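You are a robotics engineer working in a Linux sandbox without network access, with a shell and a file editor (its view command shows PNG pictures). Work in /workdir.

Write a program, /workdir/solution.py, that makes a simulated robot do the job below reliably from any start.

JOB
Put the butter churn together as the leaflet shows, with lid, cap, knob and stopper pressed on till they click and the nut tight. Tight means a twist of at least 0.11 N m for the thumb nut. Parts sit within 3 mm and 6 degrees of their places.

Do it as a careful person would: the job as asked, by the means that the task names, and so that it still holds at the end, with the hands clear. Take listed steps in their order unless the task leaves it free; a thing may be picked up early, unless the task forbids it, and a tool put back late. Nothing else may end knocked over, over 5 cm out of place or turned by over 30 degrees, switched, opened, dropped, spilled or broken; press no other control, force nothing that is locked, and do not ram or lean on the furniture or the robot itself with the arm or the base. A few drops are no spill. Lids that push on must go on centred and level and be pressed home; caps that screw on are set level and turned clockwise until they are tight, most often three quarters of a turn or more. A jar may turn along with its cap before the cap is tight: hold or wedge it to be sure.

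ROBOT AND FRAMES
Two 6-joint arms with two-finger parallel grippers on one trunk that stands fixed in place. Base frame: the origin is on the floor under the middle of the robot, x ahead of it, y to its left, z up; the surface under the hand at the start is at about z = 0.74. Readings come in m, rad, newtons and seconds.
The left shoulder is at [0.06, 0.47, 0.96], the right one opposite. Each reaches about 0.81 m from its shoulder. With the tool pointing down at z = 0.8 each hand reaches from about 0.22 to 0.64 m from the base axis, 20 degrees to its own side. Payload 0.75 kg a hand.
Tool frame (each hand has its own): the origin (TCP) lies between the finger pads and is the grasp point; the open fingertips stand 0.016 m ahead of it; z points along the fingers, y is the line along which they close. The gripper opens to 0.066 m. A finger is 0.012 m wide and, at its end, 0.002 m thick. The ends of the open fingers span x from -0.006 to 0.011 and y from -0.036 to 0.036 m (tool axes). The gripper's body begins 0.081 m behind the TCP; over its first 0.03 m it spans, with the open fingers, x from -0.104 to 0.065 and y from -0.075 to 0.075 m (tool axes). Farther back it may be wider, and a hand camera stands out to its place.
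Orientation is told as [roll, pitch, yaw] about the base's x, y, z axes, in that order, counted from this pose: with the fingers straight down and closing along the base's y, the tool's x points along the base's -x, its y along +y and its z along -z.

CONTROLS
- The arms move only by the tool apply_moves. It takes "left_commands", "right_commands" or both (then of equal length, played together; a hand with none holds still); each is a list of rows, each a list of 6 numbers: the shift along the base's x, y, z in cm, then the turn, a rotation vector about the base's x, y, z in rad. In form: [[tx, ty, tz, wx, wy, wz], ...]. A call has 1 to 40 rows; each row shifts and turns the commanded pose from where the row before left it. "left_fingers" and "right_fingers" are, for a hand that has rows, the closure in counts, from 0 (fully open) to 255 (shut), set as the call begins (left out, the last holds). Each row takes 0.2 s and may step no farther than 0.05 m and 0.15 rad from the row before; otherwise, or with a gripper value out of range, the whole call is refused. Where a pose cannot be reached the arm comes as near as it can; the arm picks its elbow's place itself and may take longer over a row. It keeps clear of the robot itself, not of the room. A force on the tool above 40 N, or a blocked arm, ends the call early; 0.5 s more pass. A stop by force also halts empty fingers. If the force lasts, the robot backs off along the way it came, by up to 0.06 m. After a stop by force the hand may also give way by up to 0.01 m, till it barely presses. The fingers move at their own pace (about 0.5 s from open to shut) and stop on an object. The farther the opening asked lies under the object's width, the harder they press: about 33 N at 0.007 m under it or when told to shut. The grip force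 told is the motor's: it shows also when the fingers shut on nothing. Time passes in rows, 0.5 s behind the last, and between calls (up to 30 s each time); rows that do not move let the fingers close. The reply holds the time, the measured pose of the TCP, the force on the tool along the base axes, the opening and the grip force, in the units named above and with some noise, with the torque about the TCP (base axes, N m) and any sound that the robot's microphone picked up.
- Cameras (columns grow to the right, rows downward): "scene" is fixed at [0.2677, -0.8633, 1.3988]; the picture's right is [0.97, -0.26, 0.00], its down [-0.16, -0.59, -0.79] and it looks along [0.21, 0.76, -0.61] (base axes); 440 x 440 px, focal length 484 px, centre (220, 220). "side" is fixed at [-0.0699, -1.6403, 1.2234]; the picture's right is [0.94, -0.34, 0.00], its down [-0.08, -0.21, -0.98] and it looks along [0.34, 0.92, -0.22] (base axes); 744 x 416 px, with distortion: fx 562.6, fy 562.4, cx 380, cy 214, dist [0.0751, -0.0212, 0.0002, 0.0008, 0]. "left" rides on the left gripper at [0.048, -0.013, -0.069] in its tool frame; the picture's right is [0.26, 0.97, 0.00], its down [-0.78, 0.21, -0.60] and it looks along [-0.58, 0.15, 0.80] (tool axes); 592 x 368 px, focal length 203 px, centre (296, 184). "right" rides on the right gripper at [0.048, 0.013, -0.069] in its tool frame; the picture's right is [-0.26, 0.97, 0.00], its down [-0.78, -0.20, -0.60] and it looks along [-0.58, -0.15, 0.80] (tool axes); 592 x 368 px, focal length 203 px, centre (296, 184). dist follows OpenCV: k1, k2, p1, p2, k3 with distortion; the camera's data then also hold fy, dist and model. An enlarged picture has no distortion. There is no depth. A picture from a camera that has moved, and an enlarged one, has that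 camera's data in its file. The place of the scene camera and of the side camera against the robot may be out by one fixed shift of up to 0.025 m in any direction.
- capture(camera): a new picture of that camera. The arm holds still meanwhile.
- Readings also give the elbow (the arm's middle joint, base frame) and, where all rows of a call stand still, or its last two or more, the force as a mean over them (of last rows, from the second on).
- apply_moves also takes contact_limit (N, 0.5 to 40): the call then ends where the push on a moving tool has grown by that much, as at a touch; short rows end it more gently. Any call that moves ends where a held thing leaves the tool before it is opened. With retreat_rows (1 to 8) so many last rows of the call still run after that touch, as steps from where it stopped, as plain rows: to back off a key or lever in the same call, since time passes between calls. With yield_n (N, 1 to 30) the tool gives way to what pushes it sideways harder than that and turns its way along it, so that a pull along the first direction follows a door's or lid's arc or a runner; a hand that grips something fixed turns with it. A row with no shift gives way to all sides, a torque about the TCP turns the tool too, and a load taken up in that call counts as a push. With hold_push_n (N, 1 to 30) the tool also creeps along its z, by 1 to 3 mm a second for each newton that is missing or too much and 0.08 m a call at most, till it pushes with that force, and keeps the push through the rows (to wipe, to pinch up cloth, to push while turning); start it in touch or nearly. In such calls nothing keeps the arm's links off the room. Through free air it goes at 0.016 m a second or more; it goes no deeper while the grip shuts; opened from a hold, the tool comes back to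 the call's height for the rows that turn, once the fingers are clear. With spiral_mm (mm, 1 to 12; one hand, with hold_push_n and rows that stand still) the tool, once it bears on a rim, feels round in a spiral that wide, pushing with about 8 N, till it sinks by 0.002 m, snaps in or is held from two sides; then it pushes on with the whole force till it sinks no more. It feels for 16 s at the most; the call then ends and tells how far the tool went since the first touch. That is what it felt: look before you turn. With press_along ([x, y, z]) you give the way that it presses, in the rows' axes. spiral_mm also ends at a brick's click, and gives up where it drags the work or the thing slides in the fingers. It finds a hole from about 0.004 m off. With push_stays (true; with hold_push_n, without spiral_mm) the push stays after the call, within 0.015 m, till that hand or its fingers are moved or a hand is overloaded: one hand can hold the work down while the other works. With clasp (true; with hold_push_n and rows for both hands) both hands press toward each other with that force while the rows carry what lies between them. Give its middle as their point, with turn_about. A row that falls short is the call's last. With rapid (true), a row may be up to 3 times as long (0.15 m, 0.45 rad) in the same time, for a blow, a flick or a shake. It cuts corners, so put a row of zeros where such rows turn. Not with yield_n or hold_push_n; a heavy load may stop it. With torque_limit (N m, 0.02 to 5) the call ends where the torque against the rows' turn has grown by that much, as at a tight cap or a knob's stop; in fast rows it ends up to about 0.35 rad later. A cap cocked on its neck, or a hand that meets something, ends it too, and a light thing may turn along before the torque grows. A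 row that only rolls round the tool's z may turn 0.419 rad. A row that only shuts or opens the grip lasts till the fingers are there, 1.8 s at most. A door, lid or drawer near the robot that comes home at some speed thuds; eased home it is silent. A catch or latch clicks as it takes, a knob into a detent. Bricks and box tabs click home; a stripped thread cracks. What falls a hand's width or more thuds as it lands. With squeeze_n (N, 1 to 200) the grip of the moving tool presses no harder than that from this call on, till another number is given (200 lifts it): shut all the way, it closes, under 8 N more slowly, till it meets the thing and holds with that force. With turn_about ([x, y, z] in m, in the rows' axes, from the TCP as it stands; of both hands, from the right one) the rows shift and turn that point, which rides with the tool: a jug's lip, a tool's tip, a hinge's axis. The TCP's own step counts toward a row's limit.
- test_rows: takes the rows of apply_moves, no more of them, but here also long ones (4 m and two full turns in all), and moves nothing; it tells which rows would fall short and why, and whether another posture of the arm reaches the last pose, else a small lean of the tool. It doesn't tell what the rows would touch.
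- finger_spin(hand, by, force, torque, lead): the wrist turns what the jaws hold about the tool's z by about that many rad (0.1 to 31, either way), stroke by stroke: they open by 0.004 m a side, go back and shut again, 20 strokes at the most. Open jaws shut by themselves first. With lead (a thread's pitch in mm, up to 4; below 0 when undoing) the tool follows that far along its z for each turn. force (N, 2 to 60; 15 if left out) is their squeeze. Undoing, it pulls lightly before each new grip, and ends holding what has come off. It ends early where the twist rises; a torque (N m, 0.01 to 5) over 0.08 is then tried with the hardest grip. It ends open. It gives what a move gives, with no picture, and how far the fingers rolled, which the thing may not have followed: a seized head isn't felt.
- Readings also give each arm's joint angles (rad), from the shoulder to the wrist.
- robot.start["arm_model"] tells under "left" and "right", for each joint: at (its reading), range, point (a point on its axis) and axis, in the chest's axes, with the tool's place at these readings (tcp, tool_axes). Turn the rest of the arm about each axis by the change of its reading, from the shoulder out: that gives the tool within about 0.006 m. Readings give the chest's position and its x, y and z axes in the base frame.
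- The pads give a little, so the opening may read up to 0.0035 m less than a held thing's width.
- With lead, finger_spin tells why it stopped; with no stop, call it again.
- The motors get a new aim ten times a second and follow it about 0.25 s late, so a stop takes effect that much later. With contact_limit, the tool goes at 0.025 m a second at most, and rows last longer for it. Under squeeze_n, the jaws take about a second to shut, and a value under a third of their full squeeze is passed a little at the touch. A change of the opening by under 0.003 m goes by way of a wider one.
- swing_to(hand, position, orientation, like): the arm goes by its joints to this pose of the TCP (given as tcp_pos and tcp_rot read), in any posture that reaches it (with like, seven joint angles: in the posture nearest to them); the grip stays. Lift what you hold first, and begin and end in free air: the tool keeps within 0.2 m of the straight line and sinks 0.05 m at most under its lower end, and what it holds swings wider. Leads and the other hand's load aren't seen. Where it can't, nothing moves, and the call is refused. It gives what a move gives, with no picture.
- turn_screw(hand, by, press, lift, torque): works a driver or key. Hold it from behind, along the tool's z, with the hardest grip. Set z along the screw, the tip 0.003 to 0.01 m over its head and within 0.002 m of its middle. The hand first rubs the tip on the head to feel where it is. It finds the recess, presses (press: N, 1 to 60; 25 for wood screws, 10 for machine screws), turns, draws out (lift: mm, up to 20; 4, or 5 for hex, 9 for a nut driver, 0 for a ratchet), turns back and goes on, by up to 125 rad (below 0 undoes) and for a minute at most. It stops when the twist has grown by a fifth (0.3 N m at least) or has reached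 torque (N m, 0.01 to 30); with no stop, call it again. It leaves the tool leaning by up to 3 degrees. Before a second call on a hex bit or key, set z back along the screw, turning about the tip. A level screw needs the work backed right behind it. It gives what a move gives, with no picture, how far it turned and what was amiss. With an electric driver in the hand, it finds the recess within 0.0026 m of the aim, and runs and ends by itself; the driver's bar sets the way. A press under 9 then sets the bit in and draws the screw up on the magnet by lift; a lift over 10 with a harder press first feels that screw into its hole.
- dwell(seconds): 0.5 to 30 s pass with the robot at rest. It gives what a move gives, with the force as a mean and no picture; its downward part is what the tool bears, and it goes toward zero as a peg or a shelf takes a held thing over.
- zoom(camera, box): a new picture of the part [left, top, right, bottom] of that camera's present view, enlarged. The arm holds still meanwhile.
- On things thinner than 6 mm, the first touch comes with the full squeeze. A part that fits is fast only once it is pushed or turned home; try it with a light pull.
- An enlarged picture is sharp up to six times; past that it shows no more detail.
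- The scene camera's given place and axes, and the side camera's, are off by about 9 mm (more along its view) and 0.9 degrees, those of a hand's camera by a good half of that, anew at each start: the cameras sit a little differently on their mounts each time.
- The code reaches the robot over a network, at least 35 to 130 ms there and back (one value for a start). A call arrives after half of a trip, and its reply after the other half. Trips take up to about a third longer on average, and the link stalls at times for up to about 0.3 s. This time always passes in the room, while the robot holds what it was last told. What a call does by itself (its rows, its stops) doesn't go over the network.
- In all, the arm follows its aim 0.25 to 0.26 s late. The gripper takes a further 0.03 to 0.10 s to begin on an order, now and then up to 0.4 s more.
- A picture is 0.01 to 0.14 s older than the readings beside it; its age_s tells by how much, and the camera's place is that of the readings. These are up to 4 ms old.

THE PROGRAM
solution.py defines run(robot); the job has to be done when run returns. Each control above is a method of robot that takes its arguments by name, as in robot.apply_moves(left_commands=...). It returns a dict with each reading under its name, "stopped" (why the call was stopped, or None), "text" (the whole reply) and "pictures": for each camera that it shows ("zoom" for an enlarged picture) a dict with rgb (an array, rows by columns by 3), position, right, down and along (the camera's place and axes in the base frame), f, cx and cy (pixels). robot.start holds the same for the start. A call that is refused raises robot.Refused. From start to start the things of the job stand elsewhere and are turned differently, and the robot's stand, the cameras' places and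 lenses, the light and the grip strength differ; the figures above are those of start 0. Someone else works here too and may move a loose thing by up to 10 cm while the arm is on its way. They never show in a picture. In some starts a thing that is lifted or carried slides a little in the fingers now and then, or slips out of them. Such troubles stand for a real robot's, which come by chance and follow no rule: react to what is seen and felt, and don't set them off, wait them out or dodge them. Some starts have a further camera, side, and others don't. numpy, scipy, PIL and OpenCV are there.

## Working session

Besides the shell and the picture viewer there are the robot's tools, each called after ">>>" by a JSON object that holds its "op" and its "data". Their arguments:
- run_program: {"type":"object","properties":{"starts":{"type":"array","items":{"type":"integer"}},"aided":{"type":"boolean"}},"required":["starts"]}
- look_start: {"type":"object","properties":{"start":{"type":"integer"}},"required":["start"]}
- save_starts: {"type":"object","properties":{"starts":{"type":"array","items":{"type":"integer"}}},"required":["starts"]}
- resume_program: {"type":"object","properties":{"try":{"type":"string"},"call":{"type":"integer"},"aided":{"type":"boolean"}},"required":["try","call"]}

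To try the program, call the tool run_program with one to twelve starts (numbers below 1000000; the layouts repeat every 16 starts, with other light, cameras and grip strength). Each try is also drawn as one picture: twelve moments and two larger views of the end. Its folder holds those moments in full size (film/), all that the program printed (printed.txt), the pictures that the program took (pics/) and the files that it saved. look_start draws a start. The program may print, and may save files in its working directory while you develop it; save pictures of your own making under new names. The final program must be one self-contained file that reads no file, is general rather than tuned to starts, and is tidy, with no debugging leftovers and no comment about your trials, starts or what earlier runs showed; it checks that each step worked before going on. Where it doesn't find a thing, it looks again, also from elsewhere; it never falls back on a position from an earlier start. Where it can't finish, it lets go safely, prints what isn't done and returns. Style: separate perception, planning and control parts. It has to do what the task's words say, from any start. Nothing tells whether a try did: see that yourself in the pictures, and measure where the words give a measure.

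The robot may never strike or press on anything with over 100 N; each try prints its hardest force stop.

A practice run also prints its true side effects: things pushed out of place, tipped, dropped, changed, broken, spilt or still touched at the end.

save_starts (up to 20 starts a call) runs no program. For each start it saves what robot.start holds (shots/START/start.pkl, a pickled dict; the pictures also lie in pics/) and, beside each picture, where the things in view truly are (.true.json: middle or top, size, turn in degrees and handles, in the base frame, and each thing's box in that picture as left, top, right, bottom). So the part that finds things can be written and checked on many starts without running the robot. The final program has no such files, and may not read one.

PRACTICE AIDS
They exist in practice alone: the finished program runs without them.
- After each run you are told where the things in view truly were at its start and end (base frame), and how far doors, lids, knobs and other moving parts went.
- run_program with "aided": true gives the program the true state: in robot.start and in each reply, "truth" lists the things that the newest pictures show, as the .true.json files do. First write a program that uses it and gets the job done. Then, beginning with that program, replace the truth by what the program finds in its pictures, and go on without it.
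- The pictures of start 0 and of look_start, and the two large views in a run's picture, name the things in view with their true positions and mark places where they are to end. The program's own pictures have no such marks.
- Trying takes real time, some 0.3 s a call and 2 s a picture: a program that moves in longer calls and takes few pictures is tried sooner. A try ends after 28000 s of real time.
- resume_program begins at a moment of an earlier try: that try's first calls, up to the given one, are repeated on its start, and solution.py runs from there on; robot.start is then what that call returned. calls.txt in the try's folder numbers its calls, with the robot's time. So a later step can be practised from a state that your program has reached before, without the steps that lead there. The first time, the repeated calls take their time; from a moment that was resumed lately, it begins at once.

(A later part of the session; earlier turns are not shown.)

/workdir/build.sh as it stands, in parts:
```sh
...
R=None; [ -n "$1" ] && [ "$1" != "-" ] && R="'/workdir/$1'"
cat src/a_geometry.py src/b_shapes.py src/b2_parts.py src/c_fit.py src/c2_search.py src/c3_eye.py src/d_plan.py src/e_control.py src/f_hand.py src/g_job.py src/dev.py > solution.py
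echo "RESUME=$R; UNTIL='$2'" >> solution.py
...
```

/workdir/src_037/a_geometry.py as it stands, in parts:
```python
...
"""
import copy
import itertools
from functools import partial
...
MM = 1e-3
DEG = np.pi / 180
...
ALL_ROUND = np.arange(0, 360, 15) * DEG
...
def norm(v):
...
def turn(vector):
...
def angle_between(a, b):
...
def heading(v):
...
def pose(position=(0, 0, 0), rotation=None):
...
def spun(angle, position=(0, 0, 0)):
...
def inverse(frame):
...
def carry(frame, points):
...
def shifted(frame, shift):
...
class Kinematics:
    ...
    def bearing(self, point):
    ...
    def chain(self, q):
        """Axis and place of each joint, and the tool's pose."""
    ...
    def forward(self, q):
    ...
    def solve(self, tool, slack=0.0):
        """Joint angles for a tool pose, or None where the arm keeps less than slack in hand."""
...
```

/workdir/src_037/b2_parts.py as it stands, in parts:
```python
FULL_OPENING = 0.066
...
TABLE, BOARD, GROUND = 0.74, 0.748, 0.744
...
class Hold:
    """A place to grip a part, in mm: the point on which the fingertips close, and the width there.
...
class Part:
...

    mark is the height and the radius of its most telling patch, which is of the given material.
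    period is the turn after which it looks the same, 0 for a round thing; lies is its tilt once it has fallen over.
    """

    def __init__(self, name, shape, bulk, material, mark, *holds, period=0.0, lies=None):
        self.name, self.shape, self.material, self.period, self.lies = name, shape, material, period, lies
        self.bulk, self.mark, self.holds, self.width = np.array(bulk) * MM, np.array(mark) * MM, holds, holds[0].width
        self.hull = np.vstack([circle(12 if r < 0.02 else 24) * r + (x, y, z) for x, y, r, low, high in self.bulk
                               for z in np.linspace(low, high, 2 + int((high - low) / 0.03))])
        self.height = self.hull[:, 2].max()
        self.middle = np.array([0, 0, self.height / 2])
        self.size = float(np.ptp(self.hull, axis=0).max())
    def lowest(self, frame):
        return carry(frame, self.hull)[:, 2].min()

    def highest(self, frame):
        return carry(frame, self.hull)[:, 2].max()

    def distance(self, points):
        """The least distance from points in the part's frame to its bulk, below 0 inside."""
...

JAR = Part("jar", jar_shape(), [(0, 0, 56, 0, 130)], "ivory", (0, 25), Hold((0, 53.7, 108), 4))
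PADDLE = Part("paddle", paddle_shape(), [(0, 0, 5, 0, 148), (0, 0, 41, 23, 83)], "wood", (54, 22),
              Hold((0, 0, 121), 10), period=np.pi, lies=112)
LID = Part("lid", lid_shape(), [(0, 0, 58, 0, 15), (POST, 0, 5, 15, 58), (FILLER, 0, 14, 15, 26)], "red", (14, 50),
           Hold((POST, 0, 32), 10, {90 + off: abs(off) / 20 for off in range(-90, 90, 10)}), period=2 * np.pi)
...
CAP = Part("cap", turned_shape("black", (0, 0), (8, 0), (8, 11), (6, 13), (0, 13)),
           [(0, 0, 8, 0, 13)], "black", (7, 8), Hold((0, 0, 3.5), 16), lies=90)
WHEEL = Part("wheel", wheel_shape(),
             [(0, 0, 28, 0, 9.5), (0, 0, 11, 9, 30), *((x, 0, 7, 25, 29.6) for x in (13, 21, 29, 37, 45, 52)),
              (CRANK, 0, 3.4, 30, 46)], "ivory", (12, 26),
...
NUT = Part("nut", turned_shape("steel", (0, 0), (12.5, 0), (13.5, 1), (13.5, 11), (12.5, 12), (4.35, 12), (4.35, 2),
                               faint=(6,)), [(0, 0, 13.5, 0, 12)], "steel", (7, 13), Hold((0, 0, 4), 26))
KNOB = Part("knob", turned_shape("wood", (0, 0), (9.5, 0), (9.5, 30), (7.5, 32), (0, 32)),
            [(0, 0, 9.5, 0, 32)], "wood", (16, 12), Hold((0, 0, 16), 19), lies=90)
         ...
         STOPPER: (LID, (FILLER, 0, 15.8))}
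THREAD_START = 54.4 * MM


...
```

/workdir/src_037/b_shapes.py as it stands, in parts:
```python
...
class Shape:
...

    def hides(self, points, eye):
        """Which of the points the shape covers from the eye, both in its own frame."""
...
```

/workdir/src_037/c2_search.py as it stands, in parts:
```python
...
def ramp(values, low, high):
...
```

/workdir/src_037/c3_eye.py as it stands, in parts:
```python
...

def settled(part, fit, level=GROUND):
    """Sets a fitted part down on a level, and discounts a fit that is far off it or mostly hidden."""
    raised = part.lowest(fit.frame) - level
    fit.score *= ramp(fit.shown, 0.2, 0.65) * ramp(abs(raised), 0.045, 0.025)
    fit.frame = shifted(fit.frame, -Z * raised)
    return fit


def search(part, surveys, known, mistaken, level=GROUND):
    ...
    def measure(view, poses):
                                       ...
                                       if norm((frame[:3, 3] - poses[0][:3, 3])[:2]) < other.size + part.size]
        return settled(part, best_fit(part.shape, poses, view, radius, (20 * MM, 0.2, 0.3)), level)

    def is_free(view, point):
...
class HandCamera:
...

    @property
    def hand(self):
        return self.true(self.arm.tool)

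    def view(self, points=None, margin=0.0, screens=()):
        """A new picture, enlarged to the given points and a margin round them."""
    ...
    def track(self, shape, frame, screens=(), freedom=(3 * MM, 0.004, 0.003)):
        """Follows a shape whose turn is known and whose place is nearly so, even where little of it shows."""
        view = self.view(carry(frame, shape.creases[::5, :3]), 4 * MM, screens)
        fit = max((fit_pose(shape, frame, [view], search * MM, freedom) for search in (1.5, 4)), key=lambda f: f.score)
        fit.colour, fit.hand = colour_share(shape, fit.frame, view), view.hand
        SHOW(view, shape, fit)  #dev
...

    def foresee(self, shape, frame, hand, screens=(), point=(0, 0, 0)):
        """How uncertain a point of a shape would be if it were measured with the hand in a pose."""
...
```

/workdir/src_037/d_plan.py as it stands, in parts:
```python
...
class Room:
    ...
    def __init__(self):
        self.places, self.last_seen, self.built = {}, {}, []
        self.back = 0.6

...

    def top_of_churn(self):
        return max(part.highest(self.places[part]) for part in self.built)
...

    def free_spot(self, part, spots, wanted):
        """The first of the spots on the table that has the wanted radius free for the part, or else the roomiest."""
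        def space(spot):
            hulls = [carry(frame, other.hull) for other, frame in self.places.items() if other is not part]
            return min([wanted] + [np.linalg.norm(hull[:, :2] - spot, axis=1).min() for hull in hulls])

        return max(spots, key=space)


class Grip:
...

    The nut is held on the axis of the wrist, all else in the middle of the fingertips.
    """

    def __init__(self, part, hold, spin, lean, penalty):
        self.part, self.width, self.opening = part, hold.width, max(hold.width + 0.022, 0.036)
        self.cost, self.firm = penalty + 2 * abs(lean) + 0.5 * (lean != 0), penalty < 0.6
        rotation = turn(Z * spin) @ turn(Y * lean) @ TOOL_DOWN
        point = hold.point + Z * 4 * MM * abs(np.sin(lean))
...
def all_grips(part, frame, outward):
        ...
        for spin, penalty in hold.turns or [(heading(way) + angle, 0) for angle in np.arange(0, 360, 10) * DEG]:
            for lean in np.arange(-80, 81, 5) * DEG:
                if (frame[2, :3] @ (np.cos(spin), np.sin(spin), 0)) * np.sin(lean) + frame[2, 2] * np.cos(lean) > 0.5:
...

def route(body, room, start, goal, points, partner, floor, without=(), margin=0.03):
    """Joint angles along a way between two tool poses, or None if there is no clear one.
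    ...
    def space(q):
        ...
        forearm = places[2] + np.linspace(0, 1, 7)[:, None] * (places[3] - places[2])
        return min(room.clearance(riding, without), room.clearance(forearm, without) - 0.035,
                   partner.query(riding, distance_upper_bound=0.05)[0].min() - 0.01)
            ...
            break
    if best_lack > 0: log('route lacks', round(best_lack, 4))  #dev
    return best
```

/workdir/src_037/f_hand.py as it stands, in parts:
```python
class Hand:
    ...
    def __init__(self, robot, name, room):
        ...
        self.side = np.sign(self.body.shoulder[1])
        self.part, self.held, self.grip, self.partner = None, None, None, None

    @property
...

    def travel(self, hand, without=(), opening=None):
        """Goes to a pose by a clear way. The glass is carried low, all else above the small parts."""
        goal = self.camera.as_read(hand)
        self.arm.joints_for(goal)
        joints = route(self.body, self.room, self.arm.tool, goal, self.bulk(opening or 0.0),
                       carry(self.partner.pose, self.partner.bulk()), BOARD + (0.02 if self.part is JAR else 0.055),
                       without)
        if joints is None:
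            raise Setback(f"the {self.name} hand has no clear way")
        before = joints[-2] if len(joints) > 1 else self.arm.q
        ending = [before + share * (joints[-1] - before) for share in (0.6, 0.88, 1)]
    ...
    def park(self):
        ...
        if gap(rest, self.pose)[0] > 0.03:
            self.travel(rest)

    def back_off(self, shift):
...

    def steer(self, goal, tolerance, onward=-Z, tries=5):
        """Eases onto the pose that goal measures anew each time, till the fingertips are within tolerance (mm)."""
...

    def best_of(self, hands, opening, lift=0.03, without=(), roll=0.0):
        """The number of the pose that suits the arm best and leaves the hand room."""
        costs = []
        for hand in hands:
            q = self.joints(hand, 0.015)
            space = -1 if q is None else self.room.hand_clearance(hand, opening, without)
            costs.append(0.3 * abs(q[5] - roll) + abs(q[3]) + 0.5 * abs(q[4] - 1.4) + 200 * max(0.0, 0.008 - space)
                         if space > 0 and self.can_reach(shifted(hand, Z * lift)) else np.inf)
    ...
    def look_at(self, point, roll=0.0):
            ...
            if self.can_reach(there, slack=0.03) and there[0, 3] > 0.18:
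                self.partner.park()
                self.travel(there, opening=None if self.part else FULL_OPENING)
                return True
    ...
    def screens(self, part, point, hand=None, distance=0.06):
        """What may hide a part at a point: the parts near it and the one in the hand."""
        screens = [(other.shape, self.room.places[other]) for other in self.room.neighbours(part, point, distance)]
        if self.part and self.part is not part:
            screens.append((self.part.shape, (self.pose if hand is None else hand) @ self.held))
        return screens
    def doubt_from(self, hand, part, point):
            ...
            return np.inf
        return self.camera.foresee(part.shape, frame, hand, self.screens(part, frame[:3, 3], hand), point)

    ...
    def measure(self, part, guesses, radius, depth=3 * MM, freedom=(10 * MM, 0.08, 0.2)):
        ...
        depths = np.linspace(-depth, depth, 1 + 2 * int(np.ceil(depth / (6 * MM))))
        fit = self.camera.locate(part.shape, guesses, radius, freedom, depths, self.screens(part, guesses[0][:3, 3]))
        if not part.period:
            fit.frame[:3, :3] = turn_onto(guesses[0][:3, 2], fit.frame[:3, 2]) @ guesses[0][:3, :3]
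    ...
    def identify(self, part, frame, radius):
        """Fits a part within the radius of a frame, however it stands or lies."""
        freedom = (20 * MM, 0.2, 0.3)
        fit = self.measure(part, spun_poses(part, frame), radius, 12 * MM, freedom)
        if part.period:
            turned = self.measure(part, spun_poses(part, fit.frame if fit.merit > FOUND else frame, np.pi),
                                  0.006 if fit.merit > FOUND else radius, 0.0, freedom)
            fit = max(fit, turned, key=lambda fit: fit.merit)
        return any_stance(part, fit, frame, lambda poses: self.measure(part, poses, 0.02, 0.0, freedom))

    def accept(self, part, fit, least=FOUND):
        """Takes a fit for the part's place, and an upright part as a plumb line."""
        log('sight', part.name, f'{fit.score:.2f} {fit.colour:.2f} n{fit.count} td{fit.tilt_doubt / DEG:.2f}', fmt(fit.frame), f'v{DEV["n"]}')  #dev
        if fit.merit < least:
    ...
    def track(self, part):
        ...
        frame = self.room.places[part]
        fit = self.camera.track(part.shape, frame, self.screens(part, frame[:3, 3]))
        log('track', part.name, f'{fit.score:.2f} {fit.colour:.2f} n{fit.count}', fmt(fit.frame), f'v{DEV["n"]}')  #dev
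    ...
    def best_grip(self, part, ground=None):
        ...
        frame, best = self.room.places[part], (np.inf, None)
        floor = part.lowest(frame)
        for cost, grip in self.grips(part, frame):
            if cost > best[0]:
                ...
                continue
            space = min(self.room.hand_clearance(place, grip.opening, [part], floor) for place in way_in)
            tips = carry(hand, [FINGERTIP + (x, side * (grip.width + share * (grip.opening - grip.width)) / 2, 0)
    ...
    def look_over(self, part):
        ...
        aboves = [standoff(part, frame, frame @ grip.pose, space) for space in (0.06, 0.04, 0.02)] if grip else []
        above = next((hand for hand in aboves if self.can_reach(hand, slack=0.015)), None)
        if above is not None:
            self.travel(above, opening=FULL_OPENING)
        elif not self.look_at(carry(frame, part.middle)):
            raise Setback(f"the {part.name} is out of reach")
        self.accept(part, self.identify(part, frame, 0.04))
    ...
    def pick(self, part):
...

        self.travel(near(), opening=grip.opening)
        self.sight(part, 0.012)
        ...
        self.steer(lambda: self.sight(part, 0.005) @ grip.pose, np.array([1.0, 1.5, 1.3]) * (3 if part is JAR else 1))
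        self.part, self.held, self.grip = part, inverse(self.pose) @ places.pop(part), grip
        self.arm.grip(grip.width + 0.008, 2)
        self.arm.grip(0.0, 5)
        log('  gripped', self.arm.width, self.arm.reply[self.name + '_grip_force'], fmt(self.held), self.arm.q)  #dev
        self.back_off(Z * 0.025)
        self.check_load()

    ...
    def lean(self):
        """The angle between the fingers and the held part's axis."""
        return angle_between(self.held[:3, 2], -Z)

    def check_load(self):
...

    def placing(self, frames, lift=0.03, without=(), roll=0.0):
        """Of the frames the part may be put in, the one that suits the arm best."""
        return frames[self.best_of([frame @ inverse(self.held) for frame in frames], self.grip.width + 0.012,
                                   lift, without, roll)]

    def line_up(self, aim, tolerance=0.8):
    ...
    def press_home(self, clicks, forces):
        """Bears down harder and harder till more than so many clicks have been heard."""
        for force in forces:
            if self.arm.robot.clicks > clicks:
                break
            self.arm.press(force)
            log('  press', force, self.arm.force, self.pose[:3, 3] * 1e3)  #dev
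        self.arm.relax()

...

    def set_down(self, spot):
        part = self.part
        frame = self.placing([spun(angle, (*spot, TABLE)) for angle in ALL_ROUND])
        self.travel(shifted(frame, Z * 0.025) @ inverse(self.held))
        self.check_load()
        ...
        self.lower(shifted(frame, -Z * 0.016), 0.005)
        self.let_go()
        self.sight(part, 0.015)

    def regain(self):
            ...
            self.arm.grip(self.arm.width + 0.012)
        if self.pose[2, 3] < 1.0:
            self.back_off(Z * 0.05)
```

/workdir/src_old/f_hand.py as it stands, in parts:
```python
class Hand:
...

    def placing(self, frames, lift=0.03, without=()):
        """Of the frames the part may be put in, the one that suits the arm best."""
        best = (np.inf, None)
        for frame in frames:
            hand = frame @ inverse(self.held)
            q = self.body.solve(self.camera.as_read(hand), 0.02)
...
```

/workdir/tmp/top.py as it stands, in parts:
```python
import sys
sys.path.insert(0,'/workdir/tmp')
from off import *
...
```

```bash
cd /workdir; cat > tmp/edit1.py <<'EOF'
def sub(path, *pairs):
    s = open('/workdir/src/' + path).read()
    for a, b in pairs:
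        assert s.count(a) == 1, (path, s.count(a), a)
        s = s.replace(a, b)
    open('/workdir/src/' + path, 'w').write(s)
EOF
python3 - <<'EOF'
import sys; sys.path.insert(0,'/workdir/tmp')
from edit1 import sub
sub('b_shapes.py', ('''    def hides(self, points, eye):''', '''    def joined(self, others):
        """A copy of the shape with round ones added, each given with its place."""
        whole = copy.deepcopy(self)
        for shape, (x, y, z) in others:
            whole.creases = np.vstack([whole.creases, shape.creases + np.r_[x, y, z, np.zeros(11)]])
            whole.spots = np.vstack([whole.spots, shape.spots + np.r_[x, y, z, np.zeros(4)]])
            whole.walls += [wall + (x, y, 0, z, 0, z) for wall in shape.walls]
            whole.cylinders += [core + (x, y, 0, z, z) for core in shape.cylinders]
        return whole

    def hides(self, points, eye):'''))
sub('b2_parts.py',
('''    period is the turn after which it looks the same, 0 for a round thing; lies is its tilt once it has fallen over.
    """

    def __init__(self, name, shape, bulk, material, mark, *holds, period=0.0, lies=None):
        self.name, self.shape, self.material, self.period, self.lies = name, shape, material, period, lies
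        self.bulk, self.mark, self.holds, self.width = np.array(bulk) * MM, np.array(mark) * MM, holds, holds[0].width
''','''    period is the turn after which it looks the same, 0 for a round thing; lies is its tilt once it has fallen over.
    leans is the range of the fingers' angle to its axis (degrees) in which it can be put in its place.
    """

    def __init__(self, name, shape, bulk, material, mark, *holds, period=0.0, lies=None, leans=(-10, 10)):
        self.name, self.shape, self.material, self.period, self.lies = name, shape, material, period, lies
        self.bulk, self.mark, self.holds, self.width = np.array(bulk) * MM, np.array(mark) * MM, holds, holds[0].width
        self.leans = np.array(leans) * DEG
        self.corners = shape.creases[ConvexHull(shape.creases[:, :3]).vertices, :3]
'''),
('''        return carry(frame, self.hull)[:, 2].min()''','''        return carry(frame, self.corners)[:, 2].min()'''),
('''        return carry(frame, self.hull)[:, 2].max()
''','''        return carry(frame, self.corners)[:, 2].max()

    def allows(self, lean, excess):
        return self.leans[0] - excess < lean < self.leans[1] + excess
'''),
('''"ivory", (0, 25), Hold((0, 53.7, 108), 4))''','''"ivory", (0, 25), Hold((0, 53.7, 108), 4), leans=(-60, 60))'''),
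('''period=np.pi, lies=112)''','''period=np.pi, lies=110, leans=(-20, 70))'''),
('''faint=(6,)), [(0, 0, 13.5, 0, 12)], "steel", (7, 13), Hold((0, 0, 4), 26))''','''faint=(6,)),
           [(0, 0, 13.5, 0, 12)], "steel", (7, 13), Hold((0, 0, 4), 26), leans=(0, 0))'''),
('''THREAD_START = 54.4 * MM
''','''THREAD_LENGTH, THREAD_PITCH = 6.9 * MM, 1.25 * MM
# The round parts that, once on, never shift against another one, with their places in its frame (mm).
RIDERS = {LID: {part: SEATS[part][1] for part in (CAP, NUT, STOPPER)}, WHEEL: {NUT: (0, 0, 31.3)}}
'''))
sub('d_plan.py',
('''        self.places, self.last_seen, self.built = {}, {}, []
''','''        self.places, self.last_seen, self.built, self.done = {}, {}, [], []
'''),
('''    def top_of_churn(self):''','''    def riders(self, part):
        return {other: np.array(place) * MM for other, place in RIDERS.get(part, {}).items() if other in self.done}

    def shape_of(self, part):
        """The part's shape with all that is fast on it, which helps to measure it."""
        return part.shape.joined([(other.shape, place) for other, place in self.riders(part).items()])

    def over_jar(self, point):
        return JAR in self.built and norm((point - self.places[JAR][:3, 3])[:2]) < 0.07

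    def top_of_churn(self):'''),
('''    def free_spot(self, part, spots, wanted):
        """The first of the spots on the table that has the wanted radius free for the part, or else the roomiest."""
        def space(spot):
            hulls = [carry(frame, other.hull) for other, frame in self.places.items() if other is not part]
            return min([wanted] + [np.linalg.norm(hull[:, :2] - spot, axis=1).min() for hull in hulls])

        return max(spots, key=space)
''','''    def distance(self, part, spot):
        return np.linalg.norm(carry(self.places[part], part.hull)[:, :2] - spot, axis=1).min()

    def free_spot(self, spots, wanted):
        """The first of the spots on the table that has the wanted radius free, or else the roomiest."""
        return max(spots, key=lambda spot: min([wanted] + [self.distance(part, spot) for part in self.places]))
'''),
('''    The nut is held on the axis of the wrist, all else in the middle of the fingertips.
    """
''','''    The nut is held on the axis of the wrist, all else in the middle of the fingertips. Unless a grip is ready,
    the part has to be set down and taken anew, which the paddle on its narrow foot would hardly stand.
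    """
'''),
('''        self.cost, self.firm = penalty + 2 * abs(lean) + 0.5 * (lean != 0), penalty < 0.6
''','''        self.ready = penalty < 0.6 and part.allows(lean, DEG)
        self.cost = penalty + 2 * abs(lean) + 0.5 * (lean != 0) + 10 * (part is PADDLE and not self.ready)
'''),
('''np.arange(-80, 81, 5) * DEG''','''np.arange(-150, 151, 5) * DEG'''),
('''    if best_lack > 0: log('route lacks', round(best_lack, 4))  #dev
    return best
''','''    if best_lack > 0: log('route lacks', round(best_lack, 4))  #dev
    return best


def stairs(body, foot, joints):
    """The way, in flights that first lift the stretched arm and then bend it.

    Under a heavy load, the friction of shoulder and elbow working against each other would read as a collision.
    """
    way = []
    for first in range(0, len(joints), 3):
        flight = joints[first:first + 3]
        top = flight[-1]
        if foot[2] < min(1.25, top[2]) and top[1] < foot[1]:
            rotation = body.forward((foot + top) / 2)[:3, :3]
            wrist = body.chain(np.r_[(foot[0] + top[0]) / 2, top[1] - 0.005, foot[2] - 0.01, 0, 0, 0])[1][-1]
            corner = body.solve(pose(wrist + rotation[:, 2] * body.hand, rotation))
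            flight = [*np.linspace(foot, corner, 5)[1:], *np.linspace(corner, top, 5)[1:]]
        way += flight
        foot = top
    return way
'''))
sub('c_fit.py', ('''    @property
    def tilt_doubt(self):
        return np.inf if self.covariance is None else float(np.sqrt(np.linalg.eigvalsh(self.covariance[3:5, 3:5])[-1]))

''',''))
sub('c3_eye.py',
('''def settled(part, fit, level=GROUND):
    """Sets a fitted part down on a level, and discounts a fit that is far off it or mostly hidden."""
    raised = part.lowest(fit.frame) - level
    fit.score *= ramp(fit.shown, 0.2, 0.65) * ramp(abs(raised), 0.045, 0.025)
    fit.frame = shifted(fit.frame, -Z * raised)
    return fit
''','''def discounted(part, fit, level=GROUND):
    """Marks down a fit that is mostly hidden, or far off the level on which the part must rest."""
    fit.score *= ramp(fit.shown, 0.2, 0.65) * ramp(abs(part.lowest(fit.frame) - level), 0.045, 0.025)
    return fit


def settled(part, fit, level=GROUND):
    fit.frame = shifted(fit.frame, Z * (level - part.lowest(fit.frame)))
    return fit
'''),
('''        return settled(part, best_fit(part.shape, poses, view, radius, (20 * MM, 0.2, 0.3)), level)
''','''        fit = best_fit(part.shape, poses, view, radius, (20 * MM, 0.2, 0.3))
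        return settled(part, discounted(part, fit, level), level)
'''),
('''        view = self.view(carry(frame, shape.creases[::5, :3]), 4 * MM, screens)
        fit = max((fit_pose(shape, frame, [view], search * MM, freedom) for search in (1.5, 4)), key=lambda f: f.score)
''','''        view = self.view(carry(frame, shape.creases[::5, :3]), 7 * MM, screens)
        fit = max((fit_pose(shape, frame, [view], search * MM, freedom) for search in (1.5, 4)), key=lambda f: f.score)
        if fit.score < 0.65:
            slid = best_fit(shape, [frame], view, 9 * MM, freedom, (-4 * MM, 0, 4 * MM))
            fit = slid if slid.score > fit.score + 0.03 and slid.count > 0.6 * fit.count else fit
'''),
('''    def foresee(self''','''    def takes_in(self, points, hand):
        """Whether all the points would be in the picture with the hand in a pose."""
        self.blank.camera, self.blank.screens = hand @ self.mount, []
        return self.blank.shows(points, 10).all()

    def foresee(self'''))
sub('f_hand.py',
('''    def travel(self, hand, without=(), opening=None):
        """Goes to a pose by a clear way. The glass is carried low, all else above the small parts."""
        goal = self.camera.as_read(hand)
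        self.arm.joints_for(goal)
        joints = route(self.body, self.room, self.arm.tool, goal, self.bulk(opening or 0.0),
                       carry(self.partner.pose, self.partner.bulk()), BOARD + (0.02 if self.part is JAR else 0.055),
                       without)
        if joints is None:
            raise Setback(f"the {self.name} hand has no clear way")
''','''    def travel(self, hand, opening=None, alone=True):
        """Goes to a pose by a clear way, as a rule after sending the other hand to its rest.

        The glass is carried low, all else above the small parts.
        """
        goal = self.camera.as_read(hand)
        self.arm.joints_for(goal)
        if alone:
            self.partner.park()
        joints = route(self.body, self.room, self.arm.tool, goal, self.bulk(opening or 0.0),
                       carry(self.partner.pose, self.partner.bulk()), BOARD + (0.02 if self.part is JAR else 0.055))
        if joints is None:
            raise Setback(f"the {self.name} hand has no clear way")
        if self.part is JAR:
            joints = stairs(self.body, self.arm.q, joints)
'''),
('''            self.travel(rest)
''','''            self.travel(rest, None if self.part else FULL_OPENING, alone=False)
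'''),
('''    def steer(self, goal''','''    def lift(self, rise):
        """Goes straight up; over the churn, at least till what it holds is clear of that."""
        if self.part and self.room.over_jar(self.load[:3, 3]):
            rise = max(rise, self.room.top_of_churn() + 0.012 - self.part.lowest(self.load))
        if rise > 0:
            self.back_off(Z * rise)

    def steer(self, goal'''),
('''    def best_of(self, hands, opening, lift=0.03, without=(), roll=0.0):
        """The number of the pose that suits the arm best and leaves the hand room."""
''','''    def best_of(self, hands, opening, lift=0.03, without=(), roll=0.0):
        """The number of the pose that suits the arm best, near a roll of the wrist, and leaves the hand room."""
'''),
('''self.room.hand_clearance(hand, opening, without)
''','''self.room.hand_clearance(hand, opening, without, TABLE + 0.005)
'''),
('''                self.partner.park()
                self.travel(there, opening=None if self.part else FULL_OPENING)''','''                self.travel(there, None if self.part else FULL_OPENING)'''),
('''        screens = [(other.shape, self.room.places[other]) for other in self.room.neighbours(part, point, distance)]
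''','''        screens = [(other.shape, self.room.places[other]) for other in self.room.neighbours(part, point, distance)
                   if other not in self.room.riders(part)]
'''),
('''        return self.camera.foresee(part.shape, frame, hand, self.screens(part, frame[:3, 3], hand), point)''',
'''        return self.camera.foresee(self.room.shape_of(part), frame, hand, self.screens(part, frame[:3, 3], hand), point)'''),
('''        fit = self.camera.locate(part.shape, guesses, radius, freedom, depths, self.screens(part, guesses[0][:3, 3]))
''','''        fit = self.camera.locate(self.room.shape_of(part), guesses, radius, freedom, depths,
                                 self.screens(part, guesses[0][:3, 3]))
'''),
('''        """Fits a part within the radius of a frame, however it stands or lies."""
        freedom = (20 * MM, 0.2, 0.3)
        fit = self.measure(part, spun_poses(part, frame), radius, 12 * MM, freedom)
        if part.period:
            turned = self.measure(part, spun_poses(part, fit.frame if fit.merit > FOUND else frame, np.pi),
                                  0.006 if fit.merit > FOUND else radius, 0.0, freedom)
            fit = max(fit, turned, key=lambda fit: fit.merit)
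        return any_stance(part, fit, frame, lambda poses: self.measure(part, poses, 0.02, 0.0, freedom))
''','''        """Fits a loose part within the radius of a frame, however it stands or lies."""
        def measure(poses, radius=0.02, depth=0.0):
            return discounted(part, self.measure(part, poses, radius, depth, (20 * MM, 0.2, 0.3)))

        fit = measure(spun_poses(part, frame), radius, 12 * MM)
        if part.period:
            centre, radius = (fit.frame, 0.006) if fit.merit > FOUND else (frame, radius)
            fit = max(fit, measure(spun_poses(part, centre, np.pi), radius), key=lambda fit: fit.merit)
        return any_stance(part, fit, frame, measure)
'''),
(''' td{fit.tilt_doubt / DEG:.2f}''',''),
('''self.camera.track(part.shape, frame,''','''self.camera.track(self.room.shape_of(part), frame,'''),
('''        floor = part.lowest(frame)
''','''        floor, without = part.lowest(frame), [part] + [JAR] * bool(self.room.over_jar(frame[:3, 3]) and part is PADDLE)
'''),
('''self.room.hand_clearance(place, grip.opening, [part], floor)''','''self.room.hand_clearance(place, grip.opening, without, floor)'''),
('''        above = next((hand for hand in aboves if self.can_reach(hand, slack=0.015)), None)
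        if above is not None:
            self.travel(above, opening=FULL_OPENING)
''','''        above = next((hand for hand in aboves if self.can_reach(hand, slack=0.015)
                      and self.camera.takes_in(carry(frame, part.corners), hand)), None)
        if above is not None:
            self.travel(above, FULL_OPENING)
'''),
('''        self.travel(near(), opening=grip.opening)''','''        self.travel(near(), grip.opening)'''),
('''        self.part, self.held, self.grip = part, inverse(self.pose) @ places.pop(part), grip
''','''        self.stance = places[part][:3, :3]
        self.part, self.held, self.grip = part, inverse(self.pose) @ places.pop(part), grip
'''),
('''        self.back_off(Z * 0.025)
        self.check_load()''','''        self.lift(0.025)
        self.check_load()'''),
('''        self.part, self.held, self.grip, self.partner = None, None, None, None
''','''        self.part, self.held, self.grip, self.stance, self.partner = None, None, None, None, None
'''),
('''        """The angle between the fingers and the held part's axis."""
        return angle_between(self.held[:3, 2], -Z)
''','''        """The angle of the fingers to the held part's axis, about the line they close on."""
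        return float(np.arctan2(self.held[0, 2], -self.held[2, 2]))
'''),
('''    def placing(self, frames, lift=0.03, without=(), roll=0.0):
        """Of the frames the part may be put in, the one that suits the arm best."""
        return frames[self.best_of([frame @ inverse(self.held) for frame in frames], self.grip.width + 0.012,
                                   lift, without, roll)]
''','''    def placing(self, frames, lift=0.03, without=()):
        """Of the frames the part may be put in, the one that suits the arm best as it stands."""
        return frames[self.best_of([frame @ inverse(self.held) for frame in frames], self.grip.width + 0.012,
                                   lift, without, self.arm.q[5])]
'''),
('''        """Bears down harder and harder till more than so many clicks have been heard."""
        for force in forces:
            if self.arm.robot.clicks > clicks:
                break
            self.arm.press(force)
            log('  press', force, self.arm.force, self.pose[:3, 3] * 1e3)  #dev
''','''        """Bears down, and harder and harder till more than so many clicks have been heard."""
        for force in forces:
            self.arm.press(force)
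            log('  press', force, self.arm.force, self.pose[:3, 3] * 1e3)  #dev
            if self.arm.robot.clicks > clicks:
                break
'''),
('''    def set_down(self, spot):
        part = self.part
        frame = self.placing([spun(angle, (*spot, TABLE)) for angle in ALL_ROUND])
''','''    def resting_pose(self, spot):
        """How the held part can rest on a spot of the table: upright, or tipped a little where the hand needs that,
        or else as it lay, if possible with its top toward the arm."""
        part, axis = self.part, self.held[1, :3] * -np.sign(self.lean())
        toward = self.body.bearing(np.r_[spot, 0]) + np.pi - heading(self.stance[:, 2])
        choices = [(turn(axis * tip * DEG), ALL_ROUND) for tip in (0, 6, 12, 18) if part is not PADDLE]
        choices += [(self.stance, toward + np.arange(-30, 31, 10) * DEG), (self.stance, ALL_ROUND)]
        for rotation, turns in choices:
            frame = pose(-rotation @ part.middle * (1, 1, 0) - Z * part.lowest(pose(rotation=rotation)), rotation)
            with contextlib.suppress(Setback):
                return self.placing([spun(angle, (*spot, TABLE)) @ frame for angle in turns])
        raise Setback(f"the {part.name} cannot be set down")

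    def set_down(self, spot):
        frame = self.resting_pose(spot)
'''),
('''        self.let_go()
        self.sight(part, 0.015)
''','''        self.let_go()
'''),
('''        if self.pose[2, 3] < 1.0:
            self.back_off(Z * 0.05)''','''        self.lift(0.05 * (self.pose[2, 3] < 1.0))'''))
sub('a_geometry.py', ('import copy\n','import contextlib\nimport copy\n'))
sub('d_plan.py', ('def route(body, room, start, goal, points, partner, floor, without=(), margin=0.03):','def route(body, room, start, goal, points, partner, floor, margin=0.03):'),
('''        return min(room.clearance(riding, without), room.clearance(forearm, without) - 0.035,''','''        return min(room.clearance(riding), room.clearance(forearm) - 0.035,'''))
EOF
```

```text
(no output)
```

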